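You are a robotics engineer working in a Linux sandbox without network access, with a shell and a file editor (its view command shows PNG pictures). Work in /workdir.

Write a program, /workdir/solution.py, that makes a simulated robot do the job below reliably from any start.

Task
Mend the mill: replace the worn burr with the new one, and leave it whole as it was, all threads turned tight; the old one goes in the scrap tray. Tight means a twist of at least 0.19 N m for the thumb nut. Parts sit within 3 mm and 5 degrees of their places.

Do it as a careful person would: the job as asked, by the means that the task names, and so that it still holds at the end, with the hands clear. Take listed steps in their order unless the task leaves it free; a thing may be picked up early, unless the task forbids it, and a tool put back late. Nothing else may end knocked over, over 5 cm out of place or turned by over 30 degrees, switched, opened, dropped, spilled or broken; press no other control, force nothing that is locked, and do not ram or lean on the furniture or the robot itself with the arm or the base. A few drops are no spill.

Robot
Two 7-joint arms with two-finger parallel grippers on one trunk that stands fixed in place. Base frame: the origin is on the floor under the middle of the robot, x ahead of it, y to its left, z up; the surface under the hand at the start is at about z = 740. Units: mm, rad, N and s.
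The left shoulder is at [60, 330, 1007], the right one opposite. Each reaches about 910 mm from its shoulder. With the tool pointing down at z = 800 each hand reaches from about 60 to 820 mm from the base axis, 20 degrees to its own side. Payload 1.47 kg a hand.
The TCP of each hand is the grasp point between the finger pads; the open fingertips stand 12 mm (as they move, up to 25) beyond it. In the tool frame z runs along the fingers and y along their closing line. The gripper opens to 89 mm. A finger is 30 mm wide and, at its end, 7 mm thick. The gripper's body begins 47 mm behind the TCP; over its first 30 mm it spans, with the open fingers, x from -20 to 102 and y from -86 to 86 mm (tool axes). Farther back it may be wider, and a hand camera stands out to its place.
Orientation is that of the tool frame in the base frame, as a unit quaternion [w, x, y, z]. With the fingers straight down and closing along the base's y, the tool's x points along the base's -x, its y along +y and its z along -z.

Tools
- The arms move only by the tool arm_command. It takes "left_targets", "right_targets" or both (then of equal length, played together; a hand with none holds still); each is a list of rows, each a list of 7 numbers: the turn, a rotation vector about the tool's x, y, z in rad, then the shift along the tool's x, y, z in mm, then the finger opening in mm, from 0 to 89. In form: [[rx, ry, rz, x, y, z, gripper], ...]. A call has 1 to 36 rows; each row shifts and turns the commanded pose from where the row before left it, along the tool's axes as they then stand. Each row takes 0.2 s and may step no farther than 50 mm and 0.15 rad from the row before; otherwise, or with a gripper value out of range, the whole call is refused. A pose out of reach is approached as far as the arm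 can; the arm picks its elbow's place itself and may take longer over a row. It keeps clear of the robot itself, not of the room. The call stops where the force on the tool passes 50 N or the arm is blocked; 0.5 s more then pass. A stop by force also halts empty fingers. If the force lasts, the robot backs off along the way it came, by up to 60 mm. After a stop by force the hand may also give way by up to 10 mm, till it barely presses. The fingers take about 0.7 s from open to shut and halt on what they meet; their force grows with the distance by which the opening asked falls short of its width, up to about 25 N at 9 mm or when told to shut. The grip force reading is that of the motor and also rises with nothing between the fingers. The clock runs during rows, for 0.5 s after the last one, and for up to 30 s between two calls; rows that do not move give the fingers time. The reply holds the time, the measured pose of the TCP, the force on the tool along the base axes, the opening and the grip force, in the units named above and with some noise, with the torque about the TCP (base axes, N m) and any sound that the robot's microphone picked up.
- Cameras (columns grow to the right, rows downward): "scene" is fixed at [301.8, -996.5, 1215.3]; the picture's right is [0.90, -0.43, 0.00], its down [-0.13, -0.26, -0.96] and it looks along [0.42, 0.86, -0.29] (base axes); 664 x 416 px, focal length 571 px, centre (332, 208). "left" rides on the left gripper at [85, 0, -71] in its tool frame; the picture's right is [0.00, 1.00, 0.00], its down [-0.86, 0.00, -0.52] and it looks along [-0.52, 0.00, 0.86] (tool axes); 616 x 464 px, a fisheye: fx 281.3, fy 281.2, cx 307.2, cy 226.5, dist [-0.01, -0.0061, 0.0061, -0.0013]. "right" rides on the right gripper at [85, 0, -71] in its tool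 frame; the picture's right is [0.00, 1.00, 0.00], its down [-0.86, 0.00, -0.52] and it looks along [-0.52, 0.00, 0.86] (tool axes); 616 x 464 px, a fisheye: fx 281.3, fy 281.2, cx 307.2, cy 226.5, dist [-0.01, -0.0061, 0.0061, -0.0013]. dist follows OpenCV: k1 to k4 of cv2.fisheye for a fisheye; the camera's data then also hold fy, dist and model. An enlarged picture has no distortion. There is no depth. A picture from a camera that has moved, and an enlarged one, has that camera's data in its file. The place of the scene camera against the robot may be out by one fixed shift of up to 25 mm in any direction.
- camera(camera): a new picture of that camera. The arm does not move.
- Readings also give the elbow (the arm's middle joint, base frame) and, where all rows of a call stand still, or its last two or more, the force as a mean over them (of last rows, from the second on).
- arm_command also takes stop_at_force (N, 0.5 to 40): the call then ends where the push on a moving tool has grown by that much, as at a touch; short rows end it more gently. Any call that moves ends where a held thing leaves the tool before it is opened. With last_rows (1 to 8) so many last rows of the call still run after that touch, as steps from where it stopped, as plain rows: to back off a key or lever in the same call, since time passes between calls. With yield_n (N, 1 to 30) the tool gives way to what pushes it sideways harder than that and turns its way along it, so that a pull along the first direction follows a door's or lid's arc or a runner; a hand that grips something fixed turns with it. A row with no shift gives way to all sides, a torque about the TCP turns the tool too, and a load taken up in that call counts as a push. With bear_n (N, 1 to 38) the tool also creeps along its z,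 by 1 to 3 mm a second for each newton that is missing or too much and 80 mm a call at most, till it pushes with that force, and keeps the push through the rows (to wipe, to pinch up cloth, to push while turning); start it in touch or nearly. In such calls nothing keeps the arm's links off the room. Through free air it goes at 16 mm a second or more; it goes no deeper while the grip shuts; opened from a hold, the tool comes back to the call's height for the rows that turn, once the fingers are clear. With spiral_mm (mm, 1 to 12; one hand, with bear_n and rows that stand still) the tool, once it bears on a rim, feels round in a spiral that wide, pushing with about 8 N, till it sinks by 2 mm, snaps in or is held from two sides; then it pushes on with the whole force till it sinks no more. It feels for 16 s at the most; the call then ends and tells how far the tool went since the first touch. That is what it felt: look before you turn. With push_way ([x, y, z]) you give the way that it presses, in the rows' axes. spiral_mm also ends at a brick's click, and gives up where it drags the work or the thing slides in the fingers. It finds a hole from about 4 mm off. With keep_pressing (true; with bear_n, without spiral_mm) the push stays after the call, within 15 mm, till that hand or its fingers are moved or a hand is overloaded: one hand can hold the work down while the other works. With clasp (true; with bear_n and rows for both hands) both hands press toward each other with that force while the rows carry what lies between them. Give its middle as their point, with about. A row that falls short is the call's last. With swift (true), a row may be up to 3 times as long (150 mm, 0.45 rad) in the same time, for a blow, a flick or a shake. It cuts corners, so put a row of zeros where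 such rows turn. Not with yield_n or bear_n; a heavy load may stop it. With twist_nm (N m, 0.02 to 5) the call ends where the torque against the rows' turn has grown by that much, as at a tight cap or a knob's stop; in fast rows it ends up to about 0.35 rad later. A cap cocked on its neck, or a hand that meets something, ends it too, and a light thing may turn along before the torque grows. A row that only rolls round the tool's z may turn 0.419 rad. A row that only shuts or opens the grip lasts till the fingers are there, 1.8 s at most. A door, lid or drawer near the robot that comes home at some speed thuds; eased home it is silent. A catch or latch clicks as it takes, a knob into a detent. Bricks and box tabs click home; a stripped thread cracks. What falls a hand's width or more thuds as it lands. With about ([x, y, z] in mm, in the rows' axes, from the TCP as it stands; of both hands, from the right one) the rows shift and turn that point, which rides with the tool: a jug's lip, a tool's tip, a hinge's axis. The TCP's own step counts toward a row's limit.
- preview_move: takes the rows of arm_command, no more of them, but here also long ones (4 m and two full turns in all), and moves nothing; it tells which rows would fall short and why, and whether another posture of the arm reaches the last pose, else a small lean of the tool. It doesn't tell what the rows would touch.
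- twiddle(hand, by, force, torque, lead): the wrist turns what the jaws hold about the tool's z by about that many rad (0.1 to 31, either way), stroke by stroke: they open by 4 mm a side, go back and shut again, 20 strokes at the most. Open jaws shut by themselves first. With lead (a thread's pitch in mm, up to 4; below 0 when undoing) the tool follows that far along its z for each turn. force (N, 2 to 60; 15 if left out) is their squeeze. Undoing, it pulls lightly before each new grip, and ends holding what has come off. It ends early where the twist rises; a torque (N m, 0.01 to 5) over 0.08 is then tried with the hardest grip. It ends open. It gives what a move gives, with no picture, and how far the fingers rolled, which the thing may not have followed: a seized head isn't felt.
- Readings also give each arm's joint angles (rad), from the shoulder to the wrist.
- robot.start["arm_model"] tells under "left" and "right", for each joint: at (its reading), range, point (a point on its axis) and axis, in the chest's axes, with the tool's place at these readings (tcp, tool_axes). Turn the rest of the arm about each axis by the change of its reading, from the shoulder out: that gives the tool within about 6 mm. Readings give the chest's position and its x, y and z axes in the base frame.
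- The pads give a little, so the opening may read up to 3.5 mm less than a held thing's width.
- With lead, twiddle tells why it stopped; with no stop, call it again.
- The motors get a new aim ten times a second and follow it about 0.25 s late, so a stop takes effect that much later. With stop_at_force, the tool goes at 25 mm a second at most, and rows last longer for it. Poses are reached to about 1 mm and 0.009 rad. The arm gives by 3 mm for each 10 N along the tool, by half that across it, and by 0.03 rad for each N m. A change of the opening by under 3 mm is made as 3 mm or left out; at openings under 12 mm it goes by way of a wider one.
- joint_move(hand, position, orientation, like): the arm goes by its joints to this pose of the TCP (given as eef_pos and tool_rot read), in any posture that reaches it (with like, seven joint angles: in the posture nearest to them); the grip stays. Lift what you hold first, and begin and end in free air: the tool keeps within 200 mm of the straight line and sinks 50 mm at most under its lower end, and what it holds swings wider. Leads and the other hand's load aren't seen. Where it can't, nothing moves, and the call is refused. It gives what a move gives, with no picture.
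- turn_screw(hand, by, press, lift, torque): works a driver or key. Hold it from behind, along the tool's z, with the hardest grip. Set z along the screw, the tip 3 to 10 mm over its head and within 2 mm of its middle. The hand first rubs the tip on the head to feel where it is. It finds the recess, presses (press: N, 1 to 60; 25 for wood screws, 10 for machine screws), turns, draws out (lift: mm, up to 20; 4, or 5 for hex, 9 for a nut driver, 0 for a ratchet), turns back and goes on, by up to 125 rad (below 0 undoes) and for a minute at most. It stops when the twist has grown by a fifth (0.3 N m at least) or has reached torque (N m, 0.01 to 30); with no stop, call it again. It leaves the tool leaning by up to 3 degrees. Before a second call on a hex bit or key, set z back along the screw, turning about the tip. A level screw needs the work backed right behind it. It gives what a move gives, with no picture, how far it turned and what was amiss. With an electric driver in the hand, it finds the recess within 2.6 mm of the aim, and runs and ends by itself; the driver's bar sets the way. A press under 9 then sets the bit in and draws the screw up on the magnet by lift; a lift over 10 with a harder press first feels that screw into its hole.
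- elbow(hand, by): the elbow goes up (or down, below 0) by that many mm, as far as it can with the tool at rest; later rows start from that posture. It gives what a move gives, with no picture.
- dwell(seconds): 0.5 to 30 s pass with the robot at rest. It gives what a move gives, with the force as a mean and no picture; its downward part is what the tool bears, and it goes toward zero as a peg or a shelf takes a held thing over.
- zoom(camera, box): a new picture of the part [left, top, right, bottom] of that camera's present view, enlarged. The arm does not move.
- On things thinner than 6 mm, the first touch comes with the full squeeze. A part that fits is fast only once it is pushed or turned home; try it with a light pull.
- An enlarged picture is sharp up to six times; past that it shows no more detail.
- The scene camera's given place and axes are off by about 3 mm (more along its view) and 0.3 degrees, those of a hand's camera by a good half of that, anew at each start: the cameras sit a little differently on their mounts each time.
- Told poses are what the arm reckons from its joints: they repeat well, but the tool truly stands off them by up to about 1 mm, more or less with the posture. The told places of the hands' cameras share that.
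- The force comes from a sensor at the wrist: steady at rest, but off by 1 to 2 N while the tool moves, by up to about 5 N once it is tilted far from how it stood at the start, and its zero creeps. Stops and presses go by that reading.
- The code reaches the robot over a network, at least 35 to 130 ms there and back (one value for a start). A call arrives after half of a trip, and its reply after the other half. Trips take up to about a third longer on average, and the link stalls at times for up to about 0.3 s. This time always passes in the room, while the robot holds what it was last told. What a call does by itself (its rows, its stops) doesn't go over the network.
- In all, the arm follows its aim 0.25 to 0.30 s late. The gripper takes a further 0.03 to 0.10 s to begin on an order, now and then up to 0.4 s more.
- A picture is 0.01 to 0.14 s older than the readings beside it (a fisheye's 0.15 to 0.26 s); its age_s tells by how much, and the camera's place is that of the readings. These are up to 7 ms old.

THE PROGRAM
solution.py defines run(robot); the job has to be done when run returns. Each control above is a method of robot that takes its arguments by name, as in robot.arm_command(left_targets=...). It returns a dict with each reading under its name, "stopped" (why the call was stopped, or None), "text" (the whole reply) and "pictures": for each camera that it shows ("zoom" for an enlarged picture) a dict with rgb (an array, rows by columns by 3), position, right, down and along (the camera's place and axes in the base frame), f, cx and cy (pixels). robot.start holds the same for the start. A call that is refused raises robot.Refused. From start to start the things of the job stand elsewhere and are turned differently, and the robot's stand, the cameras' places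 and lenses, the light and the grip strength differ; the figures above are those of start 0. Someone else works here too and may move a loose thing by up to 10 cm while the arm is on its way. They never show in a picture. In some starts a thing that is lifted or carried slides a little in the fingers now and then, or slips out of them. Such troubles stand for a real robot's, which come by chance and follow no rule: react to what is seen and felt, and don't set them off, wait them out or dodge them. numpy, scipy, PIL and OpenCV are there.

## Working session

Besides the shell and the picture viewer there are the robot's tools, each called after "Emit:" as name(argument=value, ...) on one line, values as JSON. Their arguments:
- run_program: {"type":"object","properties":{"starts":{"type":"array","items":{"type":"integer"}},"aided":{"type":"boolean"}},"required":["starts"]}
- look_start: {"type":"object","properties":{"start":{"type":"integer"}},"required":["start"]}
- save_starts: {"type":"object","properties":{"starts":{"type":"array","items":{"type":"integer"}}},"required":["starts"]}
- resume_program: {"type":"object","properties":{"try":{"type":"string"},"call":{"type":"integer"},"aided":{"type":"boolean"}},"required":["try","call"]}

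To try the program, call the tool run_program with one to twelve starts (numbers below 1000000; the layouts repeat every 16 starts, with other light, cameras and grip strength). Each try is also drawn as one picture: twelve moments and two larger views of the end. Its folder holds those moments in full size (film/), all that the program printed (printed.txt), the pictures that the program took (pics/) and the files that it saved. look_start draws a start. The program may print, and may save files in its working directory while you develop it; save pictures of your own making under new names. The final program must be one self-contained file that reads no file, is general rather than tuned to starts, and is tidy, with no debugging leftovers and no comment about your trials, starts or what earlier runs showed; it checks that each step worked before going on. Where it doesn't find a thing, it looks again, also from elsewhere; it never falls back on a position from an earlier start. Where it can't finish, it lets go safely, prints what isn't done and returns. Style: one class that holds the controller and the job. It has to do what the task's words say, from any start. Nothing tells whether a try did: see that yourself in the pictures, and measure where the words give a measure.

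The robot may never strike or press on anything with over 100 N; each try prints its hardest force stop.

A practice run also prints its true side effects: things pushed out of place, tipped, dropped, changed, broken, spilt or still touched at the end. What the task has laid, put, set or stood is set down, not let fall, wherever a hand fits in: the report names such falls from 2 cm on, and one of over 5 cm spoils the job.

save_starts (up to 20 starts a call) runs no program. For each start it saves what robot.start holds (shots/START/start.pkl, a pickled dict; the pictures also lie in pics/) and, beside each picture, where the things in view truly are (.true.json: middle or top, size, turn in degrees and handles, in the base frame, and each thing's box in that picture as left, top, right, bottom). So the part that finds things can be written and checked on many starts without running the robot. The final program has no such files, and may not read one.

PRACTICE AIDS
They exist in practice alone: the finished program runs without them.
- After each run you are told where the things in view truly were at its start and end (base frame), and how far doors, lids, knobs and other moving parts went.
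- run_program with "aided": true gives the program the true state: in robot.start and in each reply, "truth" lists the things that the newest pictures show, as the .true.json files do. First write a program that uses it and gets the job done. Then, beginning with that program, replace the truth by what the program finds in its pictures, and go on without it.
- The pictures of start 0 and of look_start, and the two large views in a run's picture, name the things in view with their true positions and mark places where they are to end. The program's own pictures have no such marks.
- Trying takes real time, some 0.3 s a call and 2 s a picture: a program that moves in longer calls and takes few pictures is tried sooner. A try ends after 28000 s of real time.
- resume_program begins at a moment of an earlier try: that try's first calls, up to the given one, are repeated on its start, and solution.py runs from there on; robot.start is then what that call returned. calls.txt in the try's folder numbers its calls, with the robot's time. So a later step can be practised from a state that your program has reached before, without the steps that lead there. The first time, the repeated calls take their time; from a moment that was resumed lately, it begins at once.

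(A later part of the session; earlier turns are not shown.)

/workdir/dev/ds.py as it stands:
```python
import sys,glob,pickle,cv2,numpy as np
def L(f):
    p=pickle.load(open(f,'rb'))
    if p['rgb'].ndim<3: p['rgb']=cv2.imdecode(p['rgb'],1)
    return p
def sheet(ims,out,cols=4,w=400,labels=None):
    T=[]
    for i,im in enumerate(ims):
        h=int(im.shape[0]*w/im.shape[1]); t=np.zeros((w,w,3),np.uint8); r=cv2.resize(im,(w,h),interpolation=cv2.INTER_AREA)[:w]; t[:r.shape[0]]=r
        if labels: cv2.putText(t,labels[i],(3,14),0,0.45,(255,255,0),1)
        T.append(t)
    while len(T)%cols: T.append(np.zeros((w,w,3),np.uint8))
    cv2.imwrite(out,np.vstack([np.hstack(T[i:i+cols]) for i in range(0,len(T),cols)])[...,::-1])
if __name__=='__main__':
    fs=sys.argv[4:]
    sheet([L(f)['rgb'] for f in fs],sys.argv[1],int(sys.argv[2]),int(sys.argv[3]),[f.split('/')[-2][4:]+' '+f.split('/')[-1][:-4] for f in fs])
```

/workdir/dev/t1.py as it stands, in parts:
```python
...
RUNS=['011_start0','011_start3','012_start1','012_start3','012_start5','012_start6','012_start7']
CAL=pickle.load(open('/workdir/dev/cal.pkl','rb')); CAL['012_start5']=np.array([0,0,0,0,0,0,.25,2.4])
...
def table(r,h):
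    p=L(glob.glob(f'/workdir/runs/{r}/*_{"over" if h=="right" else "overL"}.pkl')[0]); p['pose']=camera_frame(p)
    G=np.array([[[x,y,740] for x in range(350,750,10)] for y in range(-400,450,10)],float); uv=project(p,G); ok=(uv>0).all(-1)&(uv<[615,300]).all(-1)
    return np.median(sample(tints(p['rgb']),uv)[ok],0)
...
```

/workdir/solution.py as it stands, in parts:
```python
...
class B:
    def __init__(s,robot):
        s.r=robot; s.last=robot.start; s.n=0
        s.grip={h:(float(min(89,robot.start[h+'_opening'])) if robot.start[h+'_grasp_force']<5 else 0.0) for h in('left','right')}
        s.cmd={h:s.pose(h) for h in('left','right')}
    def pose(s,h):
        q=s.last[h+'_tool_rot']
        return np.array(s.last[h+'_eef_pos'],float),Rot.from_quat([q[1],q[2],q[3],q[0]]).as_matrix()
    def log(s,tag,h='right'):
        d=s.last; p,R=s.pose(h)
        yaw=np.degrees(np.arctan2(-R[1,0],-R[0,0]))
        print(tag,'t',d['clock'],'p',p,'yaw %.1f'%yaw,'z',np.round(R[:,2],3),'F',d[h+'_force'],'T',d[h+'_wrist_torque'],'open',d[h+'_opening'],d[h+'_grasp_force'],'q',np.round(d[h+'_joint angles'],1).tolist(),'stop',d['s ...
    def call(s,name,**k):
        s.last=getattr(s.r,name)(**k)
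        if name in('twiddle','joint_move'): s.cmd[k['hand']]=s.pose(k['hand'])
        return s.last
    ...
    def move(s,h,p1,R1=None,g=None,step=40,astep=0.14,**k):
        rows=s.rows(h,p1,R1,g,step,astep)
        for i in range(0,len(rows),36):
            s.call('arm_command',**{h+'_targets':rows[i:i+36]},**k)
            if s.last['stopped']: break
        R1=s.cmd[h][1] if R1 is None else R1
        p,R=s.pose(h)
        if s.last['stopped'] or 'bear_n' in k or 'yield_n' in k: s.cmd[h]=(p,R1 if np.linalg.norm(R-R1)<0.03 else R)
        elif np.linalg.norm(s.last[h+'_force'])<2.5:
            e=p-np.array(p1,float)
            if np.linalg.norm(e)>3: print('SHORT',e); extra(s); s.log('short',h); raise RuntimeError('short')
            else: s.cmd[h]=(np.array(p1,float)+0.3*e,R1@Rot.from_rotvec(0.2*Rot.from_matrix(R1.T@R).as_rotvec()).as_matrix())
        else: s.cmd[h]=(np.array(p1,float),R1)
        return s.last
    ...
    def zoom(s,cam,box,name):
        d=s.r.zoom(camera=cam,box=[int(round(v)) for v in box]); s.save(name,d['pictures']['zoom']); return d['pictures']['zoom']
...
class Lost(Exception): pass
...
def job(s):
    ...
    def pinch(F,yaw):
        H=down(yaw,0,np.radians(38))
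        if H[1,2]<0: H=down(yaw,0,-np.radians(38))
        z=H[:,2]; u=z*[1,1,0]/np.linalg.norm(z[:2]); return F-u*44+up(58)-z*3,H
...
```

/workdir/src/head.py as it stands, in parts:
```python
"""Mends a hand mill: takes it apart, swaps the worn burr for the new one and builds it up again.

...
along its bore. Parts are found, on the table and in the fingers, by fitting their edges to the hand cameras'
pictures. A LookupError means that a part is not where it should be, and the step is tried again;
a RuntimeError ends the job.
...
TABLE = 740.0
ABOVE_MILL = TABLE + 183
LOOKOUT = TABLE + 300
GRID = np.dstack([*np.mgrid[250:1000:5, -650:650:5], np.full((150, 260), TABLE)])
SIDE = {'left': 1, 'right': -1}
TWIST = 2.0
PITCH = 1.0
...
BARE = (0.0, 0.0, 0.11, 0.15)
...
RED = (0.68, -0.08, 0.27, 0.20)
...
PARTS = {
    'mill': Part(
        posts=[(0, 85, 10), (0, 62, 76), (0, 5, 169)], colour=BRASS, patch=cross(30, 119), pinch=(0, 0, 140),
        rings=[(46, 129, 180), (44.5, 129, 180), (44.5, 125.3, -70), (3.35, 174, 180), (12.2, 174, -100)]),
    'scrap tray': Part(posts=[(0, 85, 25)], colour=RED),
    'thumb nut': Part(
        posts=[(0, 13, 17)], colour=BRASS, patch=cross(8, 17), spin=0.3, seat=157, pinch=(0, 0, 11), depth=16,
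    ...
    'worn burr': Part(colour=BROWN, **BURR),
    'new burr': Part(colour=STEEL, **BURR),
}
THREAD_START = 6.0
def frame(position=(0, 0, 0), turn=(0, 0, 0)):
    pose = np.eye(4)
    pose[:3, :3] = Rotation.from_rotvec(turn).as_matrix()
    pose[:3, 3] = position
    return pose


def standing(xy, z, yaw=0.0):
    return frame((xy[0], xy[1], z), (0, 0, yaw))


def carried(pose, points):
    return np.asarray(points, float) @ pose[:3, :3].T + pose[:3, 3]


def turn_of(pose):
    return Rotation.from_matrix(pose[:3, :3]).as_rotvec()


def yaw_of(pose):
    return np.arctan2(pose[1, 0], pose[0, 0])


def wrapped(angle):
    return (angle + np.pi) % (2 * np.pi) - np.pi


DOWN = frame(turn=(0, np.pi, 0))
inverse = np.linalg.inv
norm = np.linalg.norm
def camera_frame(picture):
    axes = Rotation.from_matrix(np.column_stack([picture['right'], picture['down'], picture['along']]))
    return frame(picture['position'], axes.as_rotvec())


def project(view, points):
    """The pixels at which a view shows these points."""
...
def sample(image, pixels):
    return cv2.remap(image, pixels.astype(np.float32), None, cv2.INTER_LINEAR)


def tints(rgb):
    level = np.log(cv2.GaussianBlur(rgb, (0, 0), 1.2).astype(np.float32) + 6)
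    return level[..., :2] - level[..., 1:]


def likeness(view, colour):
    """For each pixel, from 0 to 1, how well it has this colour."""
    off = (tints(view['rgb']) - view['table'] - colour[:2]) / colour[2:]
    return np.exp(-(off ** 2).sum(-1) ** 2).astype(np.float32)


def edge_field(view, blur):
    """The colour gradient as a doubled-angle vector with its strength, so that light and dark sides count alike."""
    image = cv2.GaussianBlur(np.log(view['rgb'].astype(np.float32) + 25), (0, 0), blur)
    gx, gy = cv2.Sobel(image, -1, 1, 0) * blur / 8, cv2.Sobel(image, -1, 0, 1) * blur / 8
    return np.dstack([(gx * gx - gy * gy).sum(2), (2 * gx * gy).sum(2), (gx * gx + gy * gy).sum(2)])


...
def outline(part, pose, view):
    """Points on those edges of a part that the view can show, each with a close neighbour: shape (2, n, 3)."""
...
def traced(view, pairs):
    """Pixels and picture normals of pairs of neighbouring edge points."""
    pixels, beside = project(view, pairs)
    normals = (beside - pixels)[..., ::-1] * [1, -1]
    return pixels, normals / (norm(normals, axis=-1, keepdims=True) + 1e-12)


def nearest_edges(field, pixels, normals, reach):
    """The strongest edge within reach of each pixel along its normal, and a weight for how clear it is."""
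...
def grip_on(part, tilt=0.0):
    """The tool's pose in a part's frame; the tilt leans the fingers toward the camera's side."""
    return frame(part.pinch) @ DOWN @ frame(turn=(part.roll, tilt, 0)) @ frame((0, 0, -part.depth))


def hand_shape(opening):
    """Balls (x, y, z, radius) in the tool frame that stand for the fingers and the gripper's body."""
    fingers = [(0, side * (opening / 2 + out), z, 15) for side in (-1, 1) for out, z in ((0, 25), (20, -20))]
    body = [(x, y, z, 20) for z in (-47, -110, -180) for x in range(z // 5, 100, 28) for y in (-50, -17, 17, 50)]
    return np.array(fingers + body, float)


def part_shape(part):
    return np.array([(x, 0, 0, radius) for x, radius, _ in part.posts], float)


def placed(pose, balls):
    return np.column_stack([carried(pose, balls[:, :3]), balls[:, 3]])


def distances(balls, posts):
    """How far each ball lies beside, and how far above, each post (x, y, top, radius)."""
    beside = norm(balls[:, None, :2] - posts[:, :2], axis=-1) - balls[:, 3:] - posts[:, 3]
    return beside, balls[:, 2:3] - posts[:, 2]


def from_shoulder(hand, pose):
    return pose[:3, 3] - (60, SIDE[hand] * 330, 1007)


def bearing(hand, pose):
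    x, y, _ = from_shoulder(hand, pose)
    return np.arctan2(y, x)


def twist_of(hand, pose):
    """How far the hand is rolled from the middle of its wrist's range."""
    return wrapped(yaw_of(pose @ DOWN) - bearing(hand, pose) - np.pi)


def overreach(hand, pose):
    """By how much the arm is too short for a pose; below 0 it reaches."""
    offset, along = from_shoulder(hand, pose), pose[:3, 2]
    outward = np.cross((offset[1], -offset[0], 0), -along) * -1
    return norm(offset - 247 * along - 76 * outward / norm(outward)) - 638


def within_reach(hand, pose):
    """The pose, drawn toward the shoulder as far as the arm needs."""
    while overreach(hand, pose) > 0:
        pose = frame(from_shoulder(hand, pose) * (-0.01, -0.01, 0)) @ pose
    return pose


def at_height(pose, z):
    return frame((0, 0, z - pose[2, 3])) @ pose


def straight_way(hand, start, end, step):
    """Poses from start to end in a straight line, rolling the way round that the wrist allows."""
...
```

```bash
cd /workdir && sed -i 's/outward = np.cross((offset\[1\], -offset\[0\], 0), -along) \* -1/outward = np.cross((offset[1], -offset[0], 0), along)/' src/head.py && cat > src/job.py <<'E'


class MillMender:
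    """Controls both arms and does the job. The right hand works on the mill, the left one serves the scrap tray."""

    def __init__(self, robot):
        self.robot, self.reply, self.rested = robot, robot.start, False
        self.aim = {hand: self.pose(hand) for hand in SIDE}
        self.opening = dict.fromkeys(SIDE, 89.0)
        self.mount = {hand: inverse(self.aim[hand]) @ camera_frame(robot.start['pictures'][hand]) for hand in SIDE}
        self.lens = dict.fromkeys(SIDE, np.eye(4))
        self.table_tint = {}
        self.bare = np.zeros(GRID.shape[:2], bool)
        self.at = {}
        self.hand, self.load, self.hold = 'right', None, None
        self.crank_yaw = None

    # Moving

    def call(self, control, **arguments):
        self.reply = getattr(self.robot, control)(**arguments)
        self.rested = control == 'dwell'

    def pose(self, hand=None):
        hand = hand or self.hand
        turn = Rotation.from_quat(np.roll(self.reply[hand + '_tool_rot'], -1))
        return frame(self.reply[hand + '_eef_pos'], turn.as_rotvec())

    def follow(self, steps, **options):
        """Moves the hand by steps given in its own axes; tells whether it got through them unstopped."""
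        hand = self.hand
        rows = [np.round([*turn_of(step), *step[:3, 3], self.opening[hand]], 6).tolist() for step in steps]
        for first in range(0, len(rows), 36):
            self.call('arm_command', **{hand + '_targets': rows[first:first + 36]}, **options)
            if self.reply['stopped'] or 'bear_n' in options:
                self.aim[hand] = self.pose()
                return not self.reply['stopped']
        for step in steps:
            self.aim[hand] = self.aim[hand] @ step
        return True

    def move(self, target, step=30, **options):
        way = straight_way(self.hand, self.aim[self.hand], target, step)
        return self.follow([inverse(here) @ there for here, there in zip(way, way[1:])], **options)

    def grip(self, opening):
        self.opening[self.hand] = opening
        self.follow([np.eye(4)])

    def roll(self, angle, opening, sink=0.0, **options):
        """Sets the opening, sinks a little and rolls round the tool's axis, clockwise for an angle above 0."""
        count = int(abs(angle) / 0.41) + 1
        self.opening[self.hand] = opening
        return self.follow([np.eye(4), frame((0, 0, sink))] + [frame(turn=(0, 0, angle / count))] * count, **options)

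    def line_up(self, target):
        """Corrects the hand, in free air, till it reads as the target."""
        for _ in range(3):
            self.aim[self.hand] = self.pose()
            off = inverse(target) @ self.pose()
            if norm(off[:3, 3]) + 50 * norm(turn_of(off)) < 0.45:
                break
            self.move(target, 10)

    def travel(self, target, opening=None):
        """Goes up as far as the things on the way demand, across, and down to the target."""
        hand, start = self.hand, self.pose()
        self.aim[hand] = start
        opening = self.opening[hand] if opening is None else opening
        balls = hand_shape(max(opening, self.reply[hand + '_opening']))
        if self.load:
            balls = np.vstack([balls, placed(inverse(self.hold), part_shape(PARTS[self.load]))])
        height = TABLE
        for pose in straight_way(hand, start, target, 15):
            beside, above = distances(placed(pose, balls), self.posts())
            lowest = min(above[beside < 25].min(initial=np.inf), placed(pose, balls)[:, 2].min() - TABLE - 15)
            height = max(height, pose[2, 3] + 12 - lowest)
        legs = [(at_height(start, height), 30)] * int(start[2, 3] < height - 1)
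        legs += [(at_height(target, height), 40), (target, 25)] if target[2, 3] < height - 1 else [(target, 40)]
        for pose, step in legs:
            if not self.move(pose, step):
                self.check_load()
                raise LookupError(f'the {hand} hand was stopped on its way')
        if norm((self.pose() - target)[:3, 3]) > 6:
            raise LookupError(f'the {hand} hand fell short of its aim')
        if opening != self.opening[hand]:
            self.grip(opening)
        self.check_load()

    def home(self):
        return standing((520, SIDE[self.hand] * 400), LOOKOUT + 20, SIDE[self.hand] * np.pi / 2) @ DOWN

    def unfold(self):
        """Takes the empty hand home by its joints, elbow up and wrist in the middle of its range."""
        hand, home = self.hand, self.home()
        like = [-SIDE[hand] * bearing(hand, home), 0.3, 0, 1.5, 0, 1.2, SIDE[hand] * twist_of(hand, home)]
        orientation = np.roll(Rotation.from_matrix(home[:3, :3]).as_quat(), 1)
        self.call('joint_move', hand=hand, position=home[:3, 3].tolist(), orientation=orientation.tolist(),
                  like=[float(angle) for angle in like])
        self.aim[hand] = self.pose()

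    def use(self, hand):
        """Sends the hand at work home before the other one takes over."""
        if hand != self.hand:
            self.travel(self.home())
            self.hand = hand

    # Seeing

    def look(self, centre=None, size=0.0):
        """A view from the hand's camera: the whole of it, or enlarged to this size (mm) round a point."""
        hand = self.hand
        if not self.rested:
            self.call('dwell', seconds=0.5)
        if centre is None:
            picture = self.robot.camera(camera=hand)['pictures'][hand]
        else:
            camera = dict(self.robot.start['pictures'][hand], pose=self.pose() @ self.mount[hand])
            half = np.clip(camera['f'] * size / norm(centre - camera['pose'][:3, 3]), 52, 200)
            middle = np.clip(project(camera, centre), half, np.array(camera['rgb'].shape[1::-1]) - half)
            box = [int(edge) for edge in (*middle - half, *middle + half)]
            picture = self.robot.zoom(camera=hand, box=box)['pictures']['zoom']
        return dict(picture, pose=camera_frame(picture) @ self.lens[hand], tool=self.pose(),
                    opening=self.reply[hand + '_opening'], table=self.table_tint.get(hand))

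    def map_table(self):
        """Notes where the table shows bare from here; the first look also gives the table's colour."""
        view = self.look()
        pixels = project(view, GRID)
        lit = sample(view['rgb'], pixels).max(-1) > 60
        if view['table'] is None:
            view['table'] = self.table_tint[self.hand] = np.median(sample(tints(view['rgb']), pixels)[lit], 0)
        plain = (sample(edge_field(view, 1.2), pixels)[..., 2] < 0.03 ** 2) & lit
        bare = cv2.medianBlur(np.uint8(plain & (sample(likeness(view, BARE), pixels) > 0.5)), 5)
        self.bare |= cv2.morphologyEx(bare, cv2.MORPH_OPEN, np.ones((11, 11), np.uint8)) > 0

    def posts(self, without=(), strange=False):
        """The known things as posts (x, y, top, radius); with strange, also all else that isn't bare table."""
        known = {name: [(*carried(pose, (x, 0, top)), radius) for x, radius, top in PARTS[name].posts]
                 for name, pose in self.at.items()}
        posts = [post for name in known if name not in (self.load, *without) for post in known[name]]
        if strange:
            cells = GRID[::4, ::4][~self.bare[::4, ::4]]
            cells = np.column_stack([cells[:, :2], np.full((len(cells), 2), (LOOKOUT, 0))])
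            posts += list(cells[distances(cells, np.vstack(list(known.values())))[0].min(1) > 40])
        return np.reshape(posts, (-1, 4))

    def find(self, name, guess, span):
        """The pose of a thing that stands within span of a guess, or None."""
        if name == 'scrap tray':
            return self.find_tray()
        part = PARTS[name]
        extent = max(x + radius for x, radius, _ in part.posts)
        view = self.look(carried(guess, (0, 0, part.pinch[2] * 0.7)), span + extent + 5)
        spans = (span, span, 0, 0, 0, part.spin)
        if on_mill(guess):
            spans = (span, span, 0, 0.1, 0.1, 0) if name == 'hopper' else (1, 1, 8, 0, 0.1 * (name == 'crank'), part.spin)
        pose, score = fit_part(view, part, guess, spans)
        if span > 20:
            return self.find(name, pose, 8) if score > 0.35 else None
        others = [place for other, place in self.at.items() if other != name and not on_mill(place)]
        taken = not on_mill(guess) and any(norm((pose - place)[:2, 3]) < 15 for place in others)
        return pose if score > 0.55 and not taken else None

    def find_tray(self):
        view = self.look()
        red = sample(likeness(view, RED), project(view, GRID + (0, 0, 20))) > 0.5
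        count, labels, stats, _ = cv2.connectedComponentsWithStats(np.uint8(red))
        if count < 2:
            return None
        cells = GRID[labels == 1 + stats[1:, cv2.CC_STAT_AREA].argmax()]
        middle, sides, _ = cv2.minAreaRect(np.float32(cells[:, :2]))
        return standing(middle, TABLE + 4) if min(sides) > 50 else None

    def locate(self, name, near):
        """Looks for a thing from above: first near a pose, then over the table, ever farther from there."""
        hand = self.hand
        tiles = [standing((x, SIDE[hand] * y), TABLE) for x in (450, 650, 850) for y in range(-150, 500, 200)]
        for guess in [near] + sorted(tiles, key=lambda tile: norm((tile - near)[:2, 3])):
            self.travel(within_reach(hand, standing(guess[:2, 3], LOOKOUT, SIDE[hand] * np.pi / 2) @ DOWN))
            self.map_table()
            place = self.find(name, guess, 8 if on_mill(guess) else 130)
            if place is not None:
                self.at[name] = place
                return place
        raise RuntimeError(f'the {name} is nowhere to be seen')

    def measure_mill(self):
        """Views the mill from several sides and solves for its axis and for the true seat of the hand's camera."""
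        mill, rough, marks = PARTS['mill'], self.at['mill'], []
        for z, twist in ((LOOKOUT, 1.0), (ABOVE_MILL + 30, 1.8), (ABOVE_MILL + 30, 0), (ABOVE_MILL + 30, -1.8), (LOOKOUT, -1.8)):
            self.move(within_reach(self.hand, self.over_mill(z, twist)))
            view = self.look(carried(rough, mill.pinch), 0.45 * (z - TABLE - 75))
            pose, score = fit_part(view, mill, rough, (8, 8, 8, 0, 0, 0))
            pairs = outline(mill, pose, view)
            pixels, normals = traced(view, carried(pose, pairs))
            found, weight = nearest_edges(edge_field(view, 1.0), pixels, normals, 2.5)
            weight = weight / np.hypot(1, ((pixels - found) * normals).sum(1) / 0.7)
            marks += [(view, pairs[0], found, normals * weight[:, None])] * int(score > 0.5)
        if len(marks) < 4:
            raise RuntimeError('the mill could not be measured')

        def misses(guess):
            lens, place = frame(guess[:3], guess[3:6] / 1000), standing(guess[6:], TABLE)
            return np.concatenate([guess[:3] / 2, guess[3:6] / 3] + [
                ((project(dict(view, pose=view['pose'] @ lens), carried(place, points)) - found) * normals).sum(1)
                for view, points, found, normals in marks])

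        best = least_squares(misses, [0] * 6 + list(rough[:2, 3])).x
        self.lens[self.hand], self.at['mill'] = frame(best[:3], best[3:6] / 1000), standing(best[6:], TABLE)

    def over_mill(self, z, twist):
        place = self.at['mill']
        return standing(place[:2, 3], z, bearing(self.hand, place) + np.pi + twist) @ DOWN

    def seat(self, name, yaw=0.0):
        return standing(self.at['mill'][:2, 3], TABLE + PARTS[name].seat, yaw)

    # Holding

    def load_pose(self):
        return self.pose() @ inverse(self.hold)

    def check_load(self):
        """Raises if the opening shows that the load has left the fingers, and notes where to look for it."""
        name = self.load
        if name and not PARTS[name].width[0] < self.reply[self.hand + '_opening'] < PARTS[name].width[1]:
            place = self.load_pose()
            threaded = norm((place - self.at['mill'])[:2, 3]) < 10
            self.at[name] = self.seat(name, yaw_of(place)) if threaded else standing(place[:2, 3], TABLE, yaw_of(place))
            self.load = None
            raise LookupError(f'the {name} is not in the fingers')

    def inspect_hold(self):
        """Measures how the load sits in the fingers."""
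        part, guess = PARTS[self.load], self.load_pose()
        spans = (8, 8, 8, 0.2, 0.2, 0) if part.roll else (9, 1.5, 9, 0, 0.35, min(part.spin, 0.3))
        extent = max(x + radius for x, radius, _ in part.posts)
        pose, score = fit_part(self.look(carried(guess, (0, 0, part.pinch[2] * 0.6)), extent + 25), part, guess, spans)
        self.check_load()
        if score < 0.5:
            raise LookupError(f'the {self.load} does not show as it should in the fingers')
        if self.load != 'crank':
            pose = pose @ frame(turn=(0, 0, wrapped(yaw_of(guess) - yaw_of(pose))))
        self.hold = inverse(pose) @ self.pose()

    def plan_grip(self, name, place):
        """The heading and the hold that take a part with room round the hand and with reach to lift and seat it."""
        hand, part = self.hand, PARTS[name]
        usual = SIDE[hand] * part.heading
        headings = [yaw_of(place)] if name == 'crank' else usual + np.radians(np.arange(-180, 180, 15))
        posts = self.posts(without=list(PARTS) if on_mill(place) else [name], strange=not on_mill(place))

        def cost(option):
            heading, hold = option[0], grip_on(part, option[1])
            tool = standing(place[:2, 3], place[2, 3], heading) @ hold
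            poses = [tool, standing(place[:2, 3], ABOVE_MILL, heading) @ hold]
            poses += [at_height(self.seat(name, usual), ABOVE_MILL) @ hold] * (hand == 'right')
            room = np.maximum(*distances(placed(tool, hand_shape(part.gap)), posts)).min(initial=np.inf)
            return (10 * max(0, *(overreach(hand, pose) for pose in poses)) + 2 * max(0, 20 - room)
                    + 500 * max(0, abs(twist_of(hand, tool)) - TWIST) + 10 * abs(wrapped(heading - usual)) + 60 * option[1])

        heading, tilt = min(((heading, tilt) for heading in headings for tilt in part.tilts), key=cost)
        return heading, grip_on(part, tilt)

    def take(self, name):
        """Picks a part off the mill or the table and lifts it clear."""
        part, place = PARTS[name], self.at[name]
        if not on_mill(place):
            place = self.locate(name, place)
        heading, hold = self.plan_grip(name, place)
        if name == 'thumb nut' and on_mill(place):
            heading = yaw_of(self.over_mill(0, -TWIST) @ DOWN)
        self.travel(standing(place[:2, 3], place[2, 3], heading) @ hold @ BACK, part.gap)
        seen = self.find(name, place, 12)
        if seen is None:
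            self.at[name] = at_height(place, TABLE)
            raise LookupError(f'the {name} is not where it was')
        if name == 'crank':
            heading = yaw_of(seen)
            self.crank_yaw = heading if self.crank_yaw is None else self.crank_yaw
        if on_mill(seen) and name != 'hopper':
            seen = at_height(self.seat(name), place[2, 3] if abs((seen - place)[2, 3]) < 3 else seen[2, 3])
        self.at[name] = standing(seen[:2, 3], seen[2, 3], heading)
        self.line_up(self.at[name] @ hold @ BACK)
        if not self.move(self.at[name] @ hold, 5, stop_at_force=6):
            raise LookupError(f'the fingers touched something on their way to the {name}')
        if name == 'thumb nut' and on_mill(seen):
            self.unscrew()
        self.grip(0)
        self.load, self.hold = name, hold
        self.check_load()
        self.lift()

    def lift(self):
        """Draws the load straight up, off the spindle or a little off the table."""
        place = self.load_pose()
        rise = ABOVE_MILL - place[2, 3] if norm((place - self.at['mill'])[:2, 3]) < 10 else 15
        free = self.move(frame((0, 0, rise)) @ self.aim[self.hand], 5, stop_at_force=25)
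        self.call('dwell', seconds=0.5)
        self.check_load()
        if not free:
            raise LookupError(f'the {self.load} did not lift freely')

    def lower(self, goal, clear, force):
        """Lines the load up above its goal and lowers it till it touches; gives the height that is then left."""
        above = frame((0, 0, clear)) @ goal
        self.travel(above @ self.hold)
        self.inspect_hold()
        self.line_up(above @ self.hold)
        self.move(frame((0, 0, -4)) @ goal @ self.hold, 4, stop_at_force=force)
        self.check_load()
        return (self.load_pose() - goal)[2, 3]

    def release(self, place):
        """Opens, backs off along the fingers and gives the pose in which the part is then seen."""
        name, self.load = self.load, None
        self.at[name] = place
        self.grip(PARTS[name].gap)
        self.move(self.aim[self.hand] @ BACK, 12)
        seen = self.find(name, place, 8)
        if seen is None:
            raise LookupError(f'the {name} does not stand where it was put')
        self.at[name] = seen
        return seen

    def set_down(self, goal, clear=25):
        if self.lower(goal, clear, 3) > 5:
            self.bare &= norm((GRID - goal[:3, 3])[..., :2], axis=-1) > 40
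            raise LookupError(f'something is in the way under the {self.load}')
        return self.release(goal)

    def recover(self):
        """Leaves the hand empty and in free air after a step has gone wrong."""
        self.aim[self.hand] = self.pose()
        try:
            if self.load:
                self.lift()
                self.park()
        except LookupError as trouble:
            print(trouble)
        if self.load:
            self.move(at_height(self.load_pose(), TABLE - 4) @ self.hold, 5, stop_at_force=4)
            self.load = None
        self.grip(max(self.reply[self.hand + '_opening'] + 20, self.opening[self.hand]))
        self.move(self.aim[self.hand] @ BACK, 5, stop_at_force=10)

    # The job

    def park(self):
        """Stands the load on a free spot near the mill; the worn burr goes where both hands reach it."""
        name, part = self.load, PARTS[self.load]
        hands = list(SIDE) if name == 'worn burr' or self.hand == 'left' else [self.hand]
        posts = self.posts(strange=True)

        def cost(spot):
            own = np.maximum(*distances(placed(spot, part_shape(part)), posts)).min()
            fingers = np.maximum(*distances(placed(spot @ self.hold, hand_shape(part.gap)), posts)).min()
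            far = [norm(from_shoulder(hand, spot)[:2]) for hand in hands]
            return (norm((spot - self.at['mill'])[:2, 3]) + 10 * max(0, 70 - own) + 10 * max(0, 25 - fingers)
                    + 10 * max(0, max(far) - 620) + 10 * max(0, 400 - min(far)))

        spots = [standing(cell[:2], TABLE, SIDE[self.hand] * part.heading) for cell in GRID[::5, ::5][self.bare[::5, ::5]]]
        self.set_down(min(spots, key=cost))

    def scrap(self):
        """Stands the load in the middle of the tray."""
        tray = self.at['scrap tray']
        for _ in range(4):
            goal = standing(tray[:2, 3], tray[2, 3], SIDE[self.hand] * np.pi / 2)
            self.travel(frame((0, 0, 60)) @ goal @ self.hold)
            tray = self.find_tray()
            tray = self.at['scrap tray'] = self.locate('scrap tray', goal) if tray is None else tray
            if norm((tray - goal)[:2, 3]) < 15:
                break
        seen, tray = self.set_down(goal, 60), self.find_tray()
        if tray is None or norm((tray - seen)[:2, 3]) > 40:
            raise LookupError('the worn burr is not in the tray')

    def fit(self):
        """Lowers the load over the spindle on to its seat."""
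        name, part = self.load, PARTS[self.load]
        seat = self.seat(name, self.crank_yaw if name == 'crank' else SIDE[self.hand] * part.heading)
        goal = frame((0, 0, THREAD_START * (name == 'thumb nut'))) @ seat
        left = self.lower(goal, ABOVE_MILL - goal[2, 3], 5)
        for _ in range(2):
            if left > 2.5:
                self.follow([np.eye(4)] * 3, bear_n=8, spiral_mm=3, push_way=(-self.pose()[2, :3]).tolist())
                self.move(at_height(self.aim[self.hand], (goal @ self.hold)[2, 3] - 4), 4, stop_at_force=5)
                self.check_load()
                left = (self.load_pose() - goal)[2, 3]
        if left > 2.5:
            raise LookupError(f'the {name} stays {left:.0f} mm above its seat')
        if name == 'thumb nut':
            self.screw_on()
            self.tighten()
        off = inverse(seat) @ self.release(seat)
        if norm(off[:3, 3]) > 2.7 or name == 'crank' and abs(yaw_of(off)) > 0.05:
            raise LookupError(f'the {name} is not on its seat')

    def unscrew(self):
        """Turns the nut off stroke by stroke, till it follows a light pull."""
        lead = PITCH * TWIST / np.pi
        needed = (TABLE + PARTS['thumb nut'].seat + THREAD_START - self.at['thumb nut'][2, 3]) / lead
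        for stroke in range(1, 20):
            self.roll(-2 * TWIST, 0, -0.7 * lead)
            here = self.aim[self.hand]
            if stroke >= needed:
                if self.move(frame((0, 0, 8)) @ here, 1.2, stop_at_force=9):
                    return
                self.move(here)
            self.roll(2 * TWIST, 36, -0.3 * lead * (stroke < needed))
            if stroke >= needed:
                self.move(frame((0, 0, -0.7 * lead)) @ self.aim[self.hand])
        raise RuntimeError('the thumb nut does not come off')

    def screw_on(self):
        """Starts the nut about its own axis, then runs it down stroke by stroke till the twist rises."""
        lead, lowest = PITCH * TWIST / np.pi, (self.seat('thumb nut') @ grip_on(PARTS['thumb nut']))[2, 3]
        turn = inverse(self.hold) @ frame((0, 0, -0.14 * PITCH / (2 * np.pi)), (0, 0, -0.14)) @ self.hold
        self.follow([turn] * int((twist_of(self.hand, self.aim[self.hand]) + TWIST) / 0.14), twist_nm=0.15)
        self.hold = grip_on(PARTS['thumb nut'])
        for stroke in range(1, 16):
            self.grip(36)
            self.line_up(self.over_mill(max(lowest, lowest + THREAD_START - stroke * lead) + 0.5, -TWIST))
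            self.roll(-2 * TWIST, 36)
            if not self.roll(2 * TWIST, 0, 0.5, twist_nm=0.15):
                return
            self.check_load()
        raise LookupError('the thumb nut does not take the thread')

    def tighten(self):
        """Turns the nut on slowly, reading the twist, till that is well past what is asked."""
        start = self.over_mill((self.seat('thumb nut') @ self.hold)[2, 3], 1.0)
        for _ in range(5):
            self.grip(36)
            self.line_up(start)
            zero, peak = self.reply[self.hand + '_wrist_torque'][2], 0.0
            self.grip(0)
            for _ in range(20):
                self.follow([frame(turn=(0, 0, 0.03))] * 2 + [np.eye(4)] * 2)
                twist = self.reply[self.hand + '_wrist_torque'][2] - zero
                peak = max(peak, twist)
                if twist >= 0.28 or peak >= 0.23 and twist < peak - 0.03:
                    return
        raise RuntimeError('the thumb nut does not get tight')

    def survey(self):
        """Finds the tray, the mill and the new burr before anything is taken apart."""
        for self.hand in SIDE:
            self.unfold()
            self.map_table()
        self.use('left')
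        self.locate('scrap tray', standing((520, 330), TABLE))
        self.use('right')
        self.locate('mill', standing((600, -50), TABLE))
        self.at.update({name: self.seat(name, -np.pi / 2) for name in ('worn burr', 'hopper', 'crank', 'thumb nut')})
        self.measure_mill()
        self.at.update({name: self.seat(name, -np.pi / 2) for name in ('worn burr', 'hopper', 'crank', 'thumb nut')})
        self.locate('new burr', self.at['mill'] @ frame((0, -150, 0)))

    def shift(self, hand, name, put):
        """Takes a part and puts it somewhere, and starts over when it slips, is moved or doesn't fit."""
        self.use(hand)
        for _ in range(6):
            try:
                self.take(name)
                return put()
            except LookupError as trouble:
                print(f'Trying again: {trouble}.')
                self.recover()
        raise RuntimeError(f'the {name} could not be moved')

    def mend(self):
        steps = [(f'take off the {name}', 'right', name, self.park) for name in ('thumb nut', 'crank', 'hopper', 'worn burr')]
        steps += [('put the worn burr in the scrap tray', 'left', 'worn burr', self.scrap)]
        steps += [(f'fit the {name}', 'right', name, self.fit) for name in ('new burr', 'hopper', 'crank', 'thumb nut')]
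        try:
            self.survey()
            while steps:
                self.shift(*steps[0][1:])
                steps.pop(0)
            print('The mill is mended.')
        except (LookupError, RuntimeError, self.robot.Refused) as trouble:
            print(f'Stopped: {trouble}. Not done: {", ".join(step[0] for step in steps)}.')
            self.recover()
        self.travel(self.home())


def run(robot):
    MillMender(robot).mend()
E
cat >> src/head.py <<'E'


def on_mill(place):
    return place[2, 3] > TABLE + 30
E
sed -i 's/^DOWN = frame(turn=(0, np.pi, 0))/DOWN = frame(turn=(0, np.pi, 0))\nBACK = frame((0, 0, -55))/' src/head.py
cat > dev/hook.py <<'E'


# ---- dev hook ----
import pickle as _pk, sys as _sys, traceback as _tb
np.set_printoptions(precision=1, suppress=True, linewidth=220)
_TN = {'crank': 'mill crank', 'hopper': 'brass hopper', 'scrap tray': 'scrap'}
class _D: T = {}; k = 0; m = None; rel = None; n = 0
def _t(): return '%6.1f' % _D.m.reply['clock']
def _true(name):
    t = _D.T.get(_TN.get(name, name))
    if t is None: return None
    if 'centre' not in t: return np.array(t['top']), t
    c = np.array([*t['centre'][:2], t['foot_top_z'][0]]); a = np.radians(t['yaw'])
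    if name == 'crank': c[:2] -= 43 * np.array([np.cos(a), np.sin(a)])
    return c, t
def _vs(name, pose):
    r = _true(name)
    return '' if r is None else ' err %s yaw %s tilt %s' % (pose[:3, 3] - r[0], r[1]['yaw'], r[1].get('tilt'))
def _state(m):
    d, h = m.reply, m.hand
    return '%s p %s tw %.2f F %s T %s o %.1f q %s' % (h[0], np.array(d[h + '_eef_pos']), twist_of(h, m.pose()), np.array(d[h + '_force']), d[h + '_wrist_torque'][2], d[h + '_opening'], np.array(d[h + '_joint angles']))
def _note(m, d):
    for t in d.get('truth', []):
        o = _D.T.get(t['name']); c = np.array(t.get('centre', t.get('top')))
        if o and _TN.get(m.load, m.load) != t['name'] and t['name'] != 'thumb nut' + 'x' and norm(c - o.get('centre', o.get('top'))) > 9:
            print(_t(), 'MOVED', t['name'], o.get('centre', o.get('top')), '->', c, t['yaw'], t.get('tilt'))
        _D.T[t['name']] = t
    if m.load and _TN.get(m.load, m.load) in _D.T:
        t = _D.T[_TN.get(m.load, m.load)]; rel = carried(inverse(m.pose()), t['centre'])
        if _D.rel is not None and m.opening[m.hand] == 0 and (norm(rel - _D.rel[0]) > 2.5): print(_t(), 'SLID', m.load, _D.rel[0], rel, 'tilt', t['tilt'], t['centre'], _state(m)); _D.rel = None
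        if _D.rel is None: _D.rel = (rel, t['tilt'])
    else: _D.rel = None
_call = MillMender.call
def call(m, control, **a):
    _D.m = m; _call(m, control, **a); d = m.reply; _note(m, d); _D.n += 1
    for l in d['text'].split('\n'):
        if 'heard' in l or 'out of reach' in l or 'short' in l or 'spiral' in l or 'first touch' in l: print(_t(), 'TEXT', l[:260])
    if d['stopped'] and 'as much as was asked' not in d['stopped'] and 'amount asked' not in d['stopped']: print(_t(), 'STOP', d['stopped'][:130], _state(m))
MillMender.call = call
_fit = fit_part
def fit_part(view, part, pose, span):
    p, s = _fit(view, part, pose, span); name = [n for n in PARTS if PARTS[n] is part][0]; _D.k += 1
    d = inverse(pose) @ p; who = _sys._getframe(1).f_code.co_name
    print(_t(), '   %02d %s %s span %d score %.2f at %s d %s %s%s' % (_D.k, who, name, span[0], s, p[:3, 3], d[:3, 3], np.degrees(turn_of(d)), _vs(name, p)))
    _pk.dump(dict(view, rgb=cv2.imencode('.jpg', view['rgb'], [1, 95])[1], truth=dict(_D.T), name=name, guess=pose, span=span, found=p, score=s), open('%02d_%s_%s.pkl' % (_D.k, who, name.replace(' ', '')), 'wb'))
    return p, s
def _wrap(name, after):
    f = getattr(MillMender, name)
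    def g(m, *a, **k):
        r = f(m, *a, **k); after(m, r, *a); return r
    setattr(MillMender, name, g)
_wrap('measure_mill', lambda m, r: print(_t(), 'CAL', m.lens['right'][:3, 3], turn_of(m.lens['right']) * 1000, 'mill %.2f %.2f' % tuple(m.at['mill'][:2, 3])))
_wrap('plan_grip', lambda m, r, n, p: print(_t(), 'PLAN', n, 'heading %.0f' % np.degrees(r[0]), 'tilt %.0f' % np.degrees(np.arccos(-r[1][2, 2]))))
_wrap('take', lambda m, r, n: print(_t(), 'TOOK', n, _state(m)))
_wrap('lower', lambda m, r, g, *a: print(_t(), 'LOWER', m.load, g[:3, 3], 'left %.1f' % r, 'stop' if m.reply['stopped'] else 'NOSTOP', _state(m), _vs(m.load, g)))
_wrap('find_tray', lambda m, r: print(_t(), '   tray', None if r is None else (r[:3, 3], _vs('scrap tray', r))))
_wrap('screw_on', lambda m, r: print(_t(), 'ON', _state(m)))
_wrap('tighten', lambda m, r: print(_t(), 'TIGHT', _state(m), m.reply['right_grasp_force']))
def _lu(m, r, target):
    off = inverse(target) @ m.pose()
    if norm(off[:3, 3]) + 50 * norm(turn_of(off)) > 0.7: print(_t(), '   lineup', np.round(off[:3, 3], 2).tolist(), turn_of(off) * 1000)
_wrap('line_up', _lu)
def _end(m, r):
    print(_t(), 'END calls', _D.n, {n: (t.get('centre'), t['yaw'], t.get('tilt')) for n, t in _D.T.items() if 'centre' in t})
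    cv2.imwrite('bare.png', np.uint8(m.bare[::-1, ::-1]) * 255)
_wrap('mend', _end)
E
cat > mk.sh <<'E'
#!/bin/bash
cd /workdir
if [ "$1" = final ]; then cat src/head.py src/job.py > solution.py; else cat src/head.py src/job.py dev/hook.py > solution.py; fi
python -c "import solution" && wc -l solution.py
E
chmod +x mk.sh && ./mk.sh
```

```text
876 solution.py
```

```bash
cd /workdir && python - <<'E'
s=open('src/job.py').read()
def rep(a,b):
    global s
    assert s.count(a)==1,a
    s=s.replace(a,b)
rep("""        if on_mill(guess):
            spans = (span, span, 0, 0.1, 0.1, 0) if name == 'hopper' else (1, 1, 8, 0, 0.1 * (name == 'crank'), part.spin)
""","""        if on_mill(guess) and name != 'hopper':
            spans = (1, 1, 8, 0, 0.1 * (name == 'crank'), part.spin)
""")
rep("""        others = [place for other, place in self.at.items() if other != name and not on_mill(place)]
        taken = not on_mill(guess) and any(norm((pose - place)[:2, 3]) < 15 for place in others)
""","""        taken = any(norm((pose - place)[:3, 3]) < 12 for other, place in self.at.items()
                    if other != name and PARTS[other].seat and not on_mill(place))
""")
rep("""            self.grip(36)
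            self.line_up(self.over_mill(max(lowest, lowest + THREAD_START - stroke * lead) + 0.5, -TWIST))
            self.roll(-2 * TWIST, 36)
""","""            self.roll(-2 * TWIST, 36)
            self.line_up(self.over_mill(max(lowest, lowest + THREAD_START - stroke * lead) + 0.5, TWIST))
""")
rep("""        self.call('dwell', seconds=0.5)
        self.check_load()
        if not free""","""        self.check_load()
        if not free""")
rep("""        try:
            if self.load:
                self.lift()""","""        try:
            self.check_load()
            if self.load:
                self.lift()""")
rep("""        self.grip(max(self.reply[self.hand + '_opening'] + 20, self.opening[self.hand]))
""","""        if self.opening[self.hand] == 0:
            self.grip(min(89, self.reply[self.hand + '_opening'] + 20))
""")
open('src/job.py','w').write(s)
E
./mk.sh && cat > dev/t6.py <<'E'
# offline check of calibration + mill search
from t1 import *
import importlib.util
mill=PARTS['mill']
for r in RUNS:
    ps=[L(f) for f in sorted(glob.glob(f'/workdir/runs/{r}/*_cal.pkl'))]
    M=np.array(ps[0]['truth']['thumb nut']['centre'])[:2]; rough=standing(M+[2,-2],740); marks=[]; sc=[]
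    for view in ps:
        T=np.eye(4); T[:3,3],T[:3,:3]=view['tool']; view.update(tool=T,pose=camera_frame(view),table=table(r,'right'))
        pose, score = fit_part(view, mill, rough, (8, 8, 8, 0, 0, 0)); sc.append(score)
        pairs = outline(mill, pose, view)
        pixels, normals = traced(view, carried(pose, pairs))
        found, weight = nearest_edges(edge_field(view, 1.0), pixels, normals, 2.5)
        weight = weight / np.hypot(1, ((pixels - found) * normals).sum(1) / 0.7)
        marks += [(view, pairs[0], found, normals * weight[:, None])]
    def misses(guess):
        lens, place = frame(guess[:3], guess[3:6] / 1000), standing(guess[6:], TABLE)
        return np.concatenate([guess[:3] / 2, guess[3:6] / 3] + [
            ((project(dict(view, pose=view['pose'] @ lens), carried(place, points)) - found) * normals).sum(1)
            for view, points, found, normals in marks])
    best = least_squares(misses, [0] * 6 + list(rough[:2, 3])).x; best[6:]-=M
    print(r,np.array(sc),best,'\n      old',CAL[r]*[1,1,1,1e3,1e3,1e3,1,1])
E
cd dev && python t6.py
```

```text
876 solution.py
011_start0 [0.84 0.73 0.79 0.75 0.7  0.8 ] [-2.57 -1.31 -0.04  0.4   0.69  0.16  1.7   0.67] 
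      old [-2.69 -1.45 -0.16 -0.62  1.18  0.09  1.73  0.67]
011_start3 [0.84 0.74 0.8  0.75 0.77 0.81] [-1.82  1.04  1.95  1.12  0.4   0.6  -0.16  0.7 ] 
      old [-1.85  0.92  1.77  0.27  0.55  0.31 -0.17  0.69]
012_start1 [0.85 0.77 0.73 0.78 0.83] [ 1.28  0.89  0.82 -3.77  2.55  1.57  0.59 -0.31] 
      old [ 1.15  0.6   0.74 -5.64  3.29  0.72  0.57 -0.31]
012_start3 [0.85 0.74 0.73 0.79 0.85] [-1.25  1.15  1.72  1.61 -2.15 -0.47 -0.21  0.7 ] 
      old [-1.17  1.06  1.66  0.85 -2.56  0.01 -0.21  0.69]
012_start5 [0.86 0.75 0.74 0.77 0.78] [ 0.23 -0.05 -3.79 -1.4   4.8   4.45  0.05  2.27] 
      old [0.   0.   0.   0.   0.   0.   0.25 2.4 ]
012_start6 [0.84 0.75 0.72 0.76 0.75] [ 0.25 -0.56  1.57  2.55 -1.39 -1.15  0.34 -1.35] 
      old [ 0.33 -0.59  1.54  2.19 -1.69 -1.09  0.33 -1.35]
012_start7 [0.85 0.75 0.73 0.79 0.88] [-0.26  0.49  0.05 -0.95  1.91  1.73  0.54  0.94] 
      old [-0.28  0.37 -0.03 -1.8   1.85  2.25  0.54  0.95]
```

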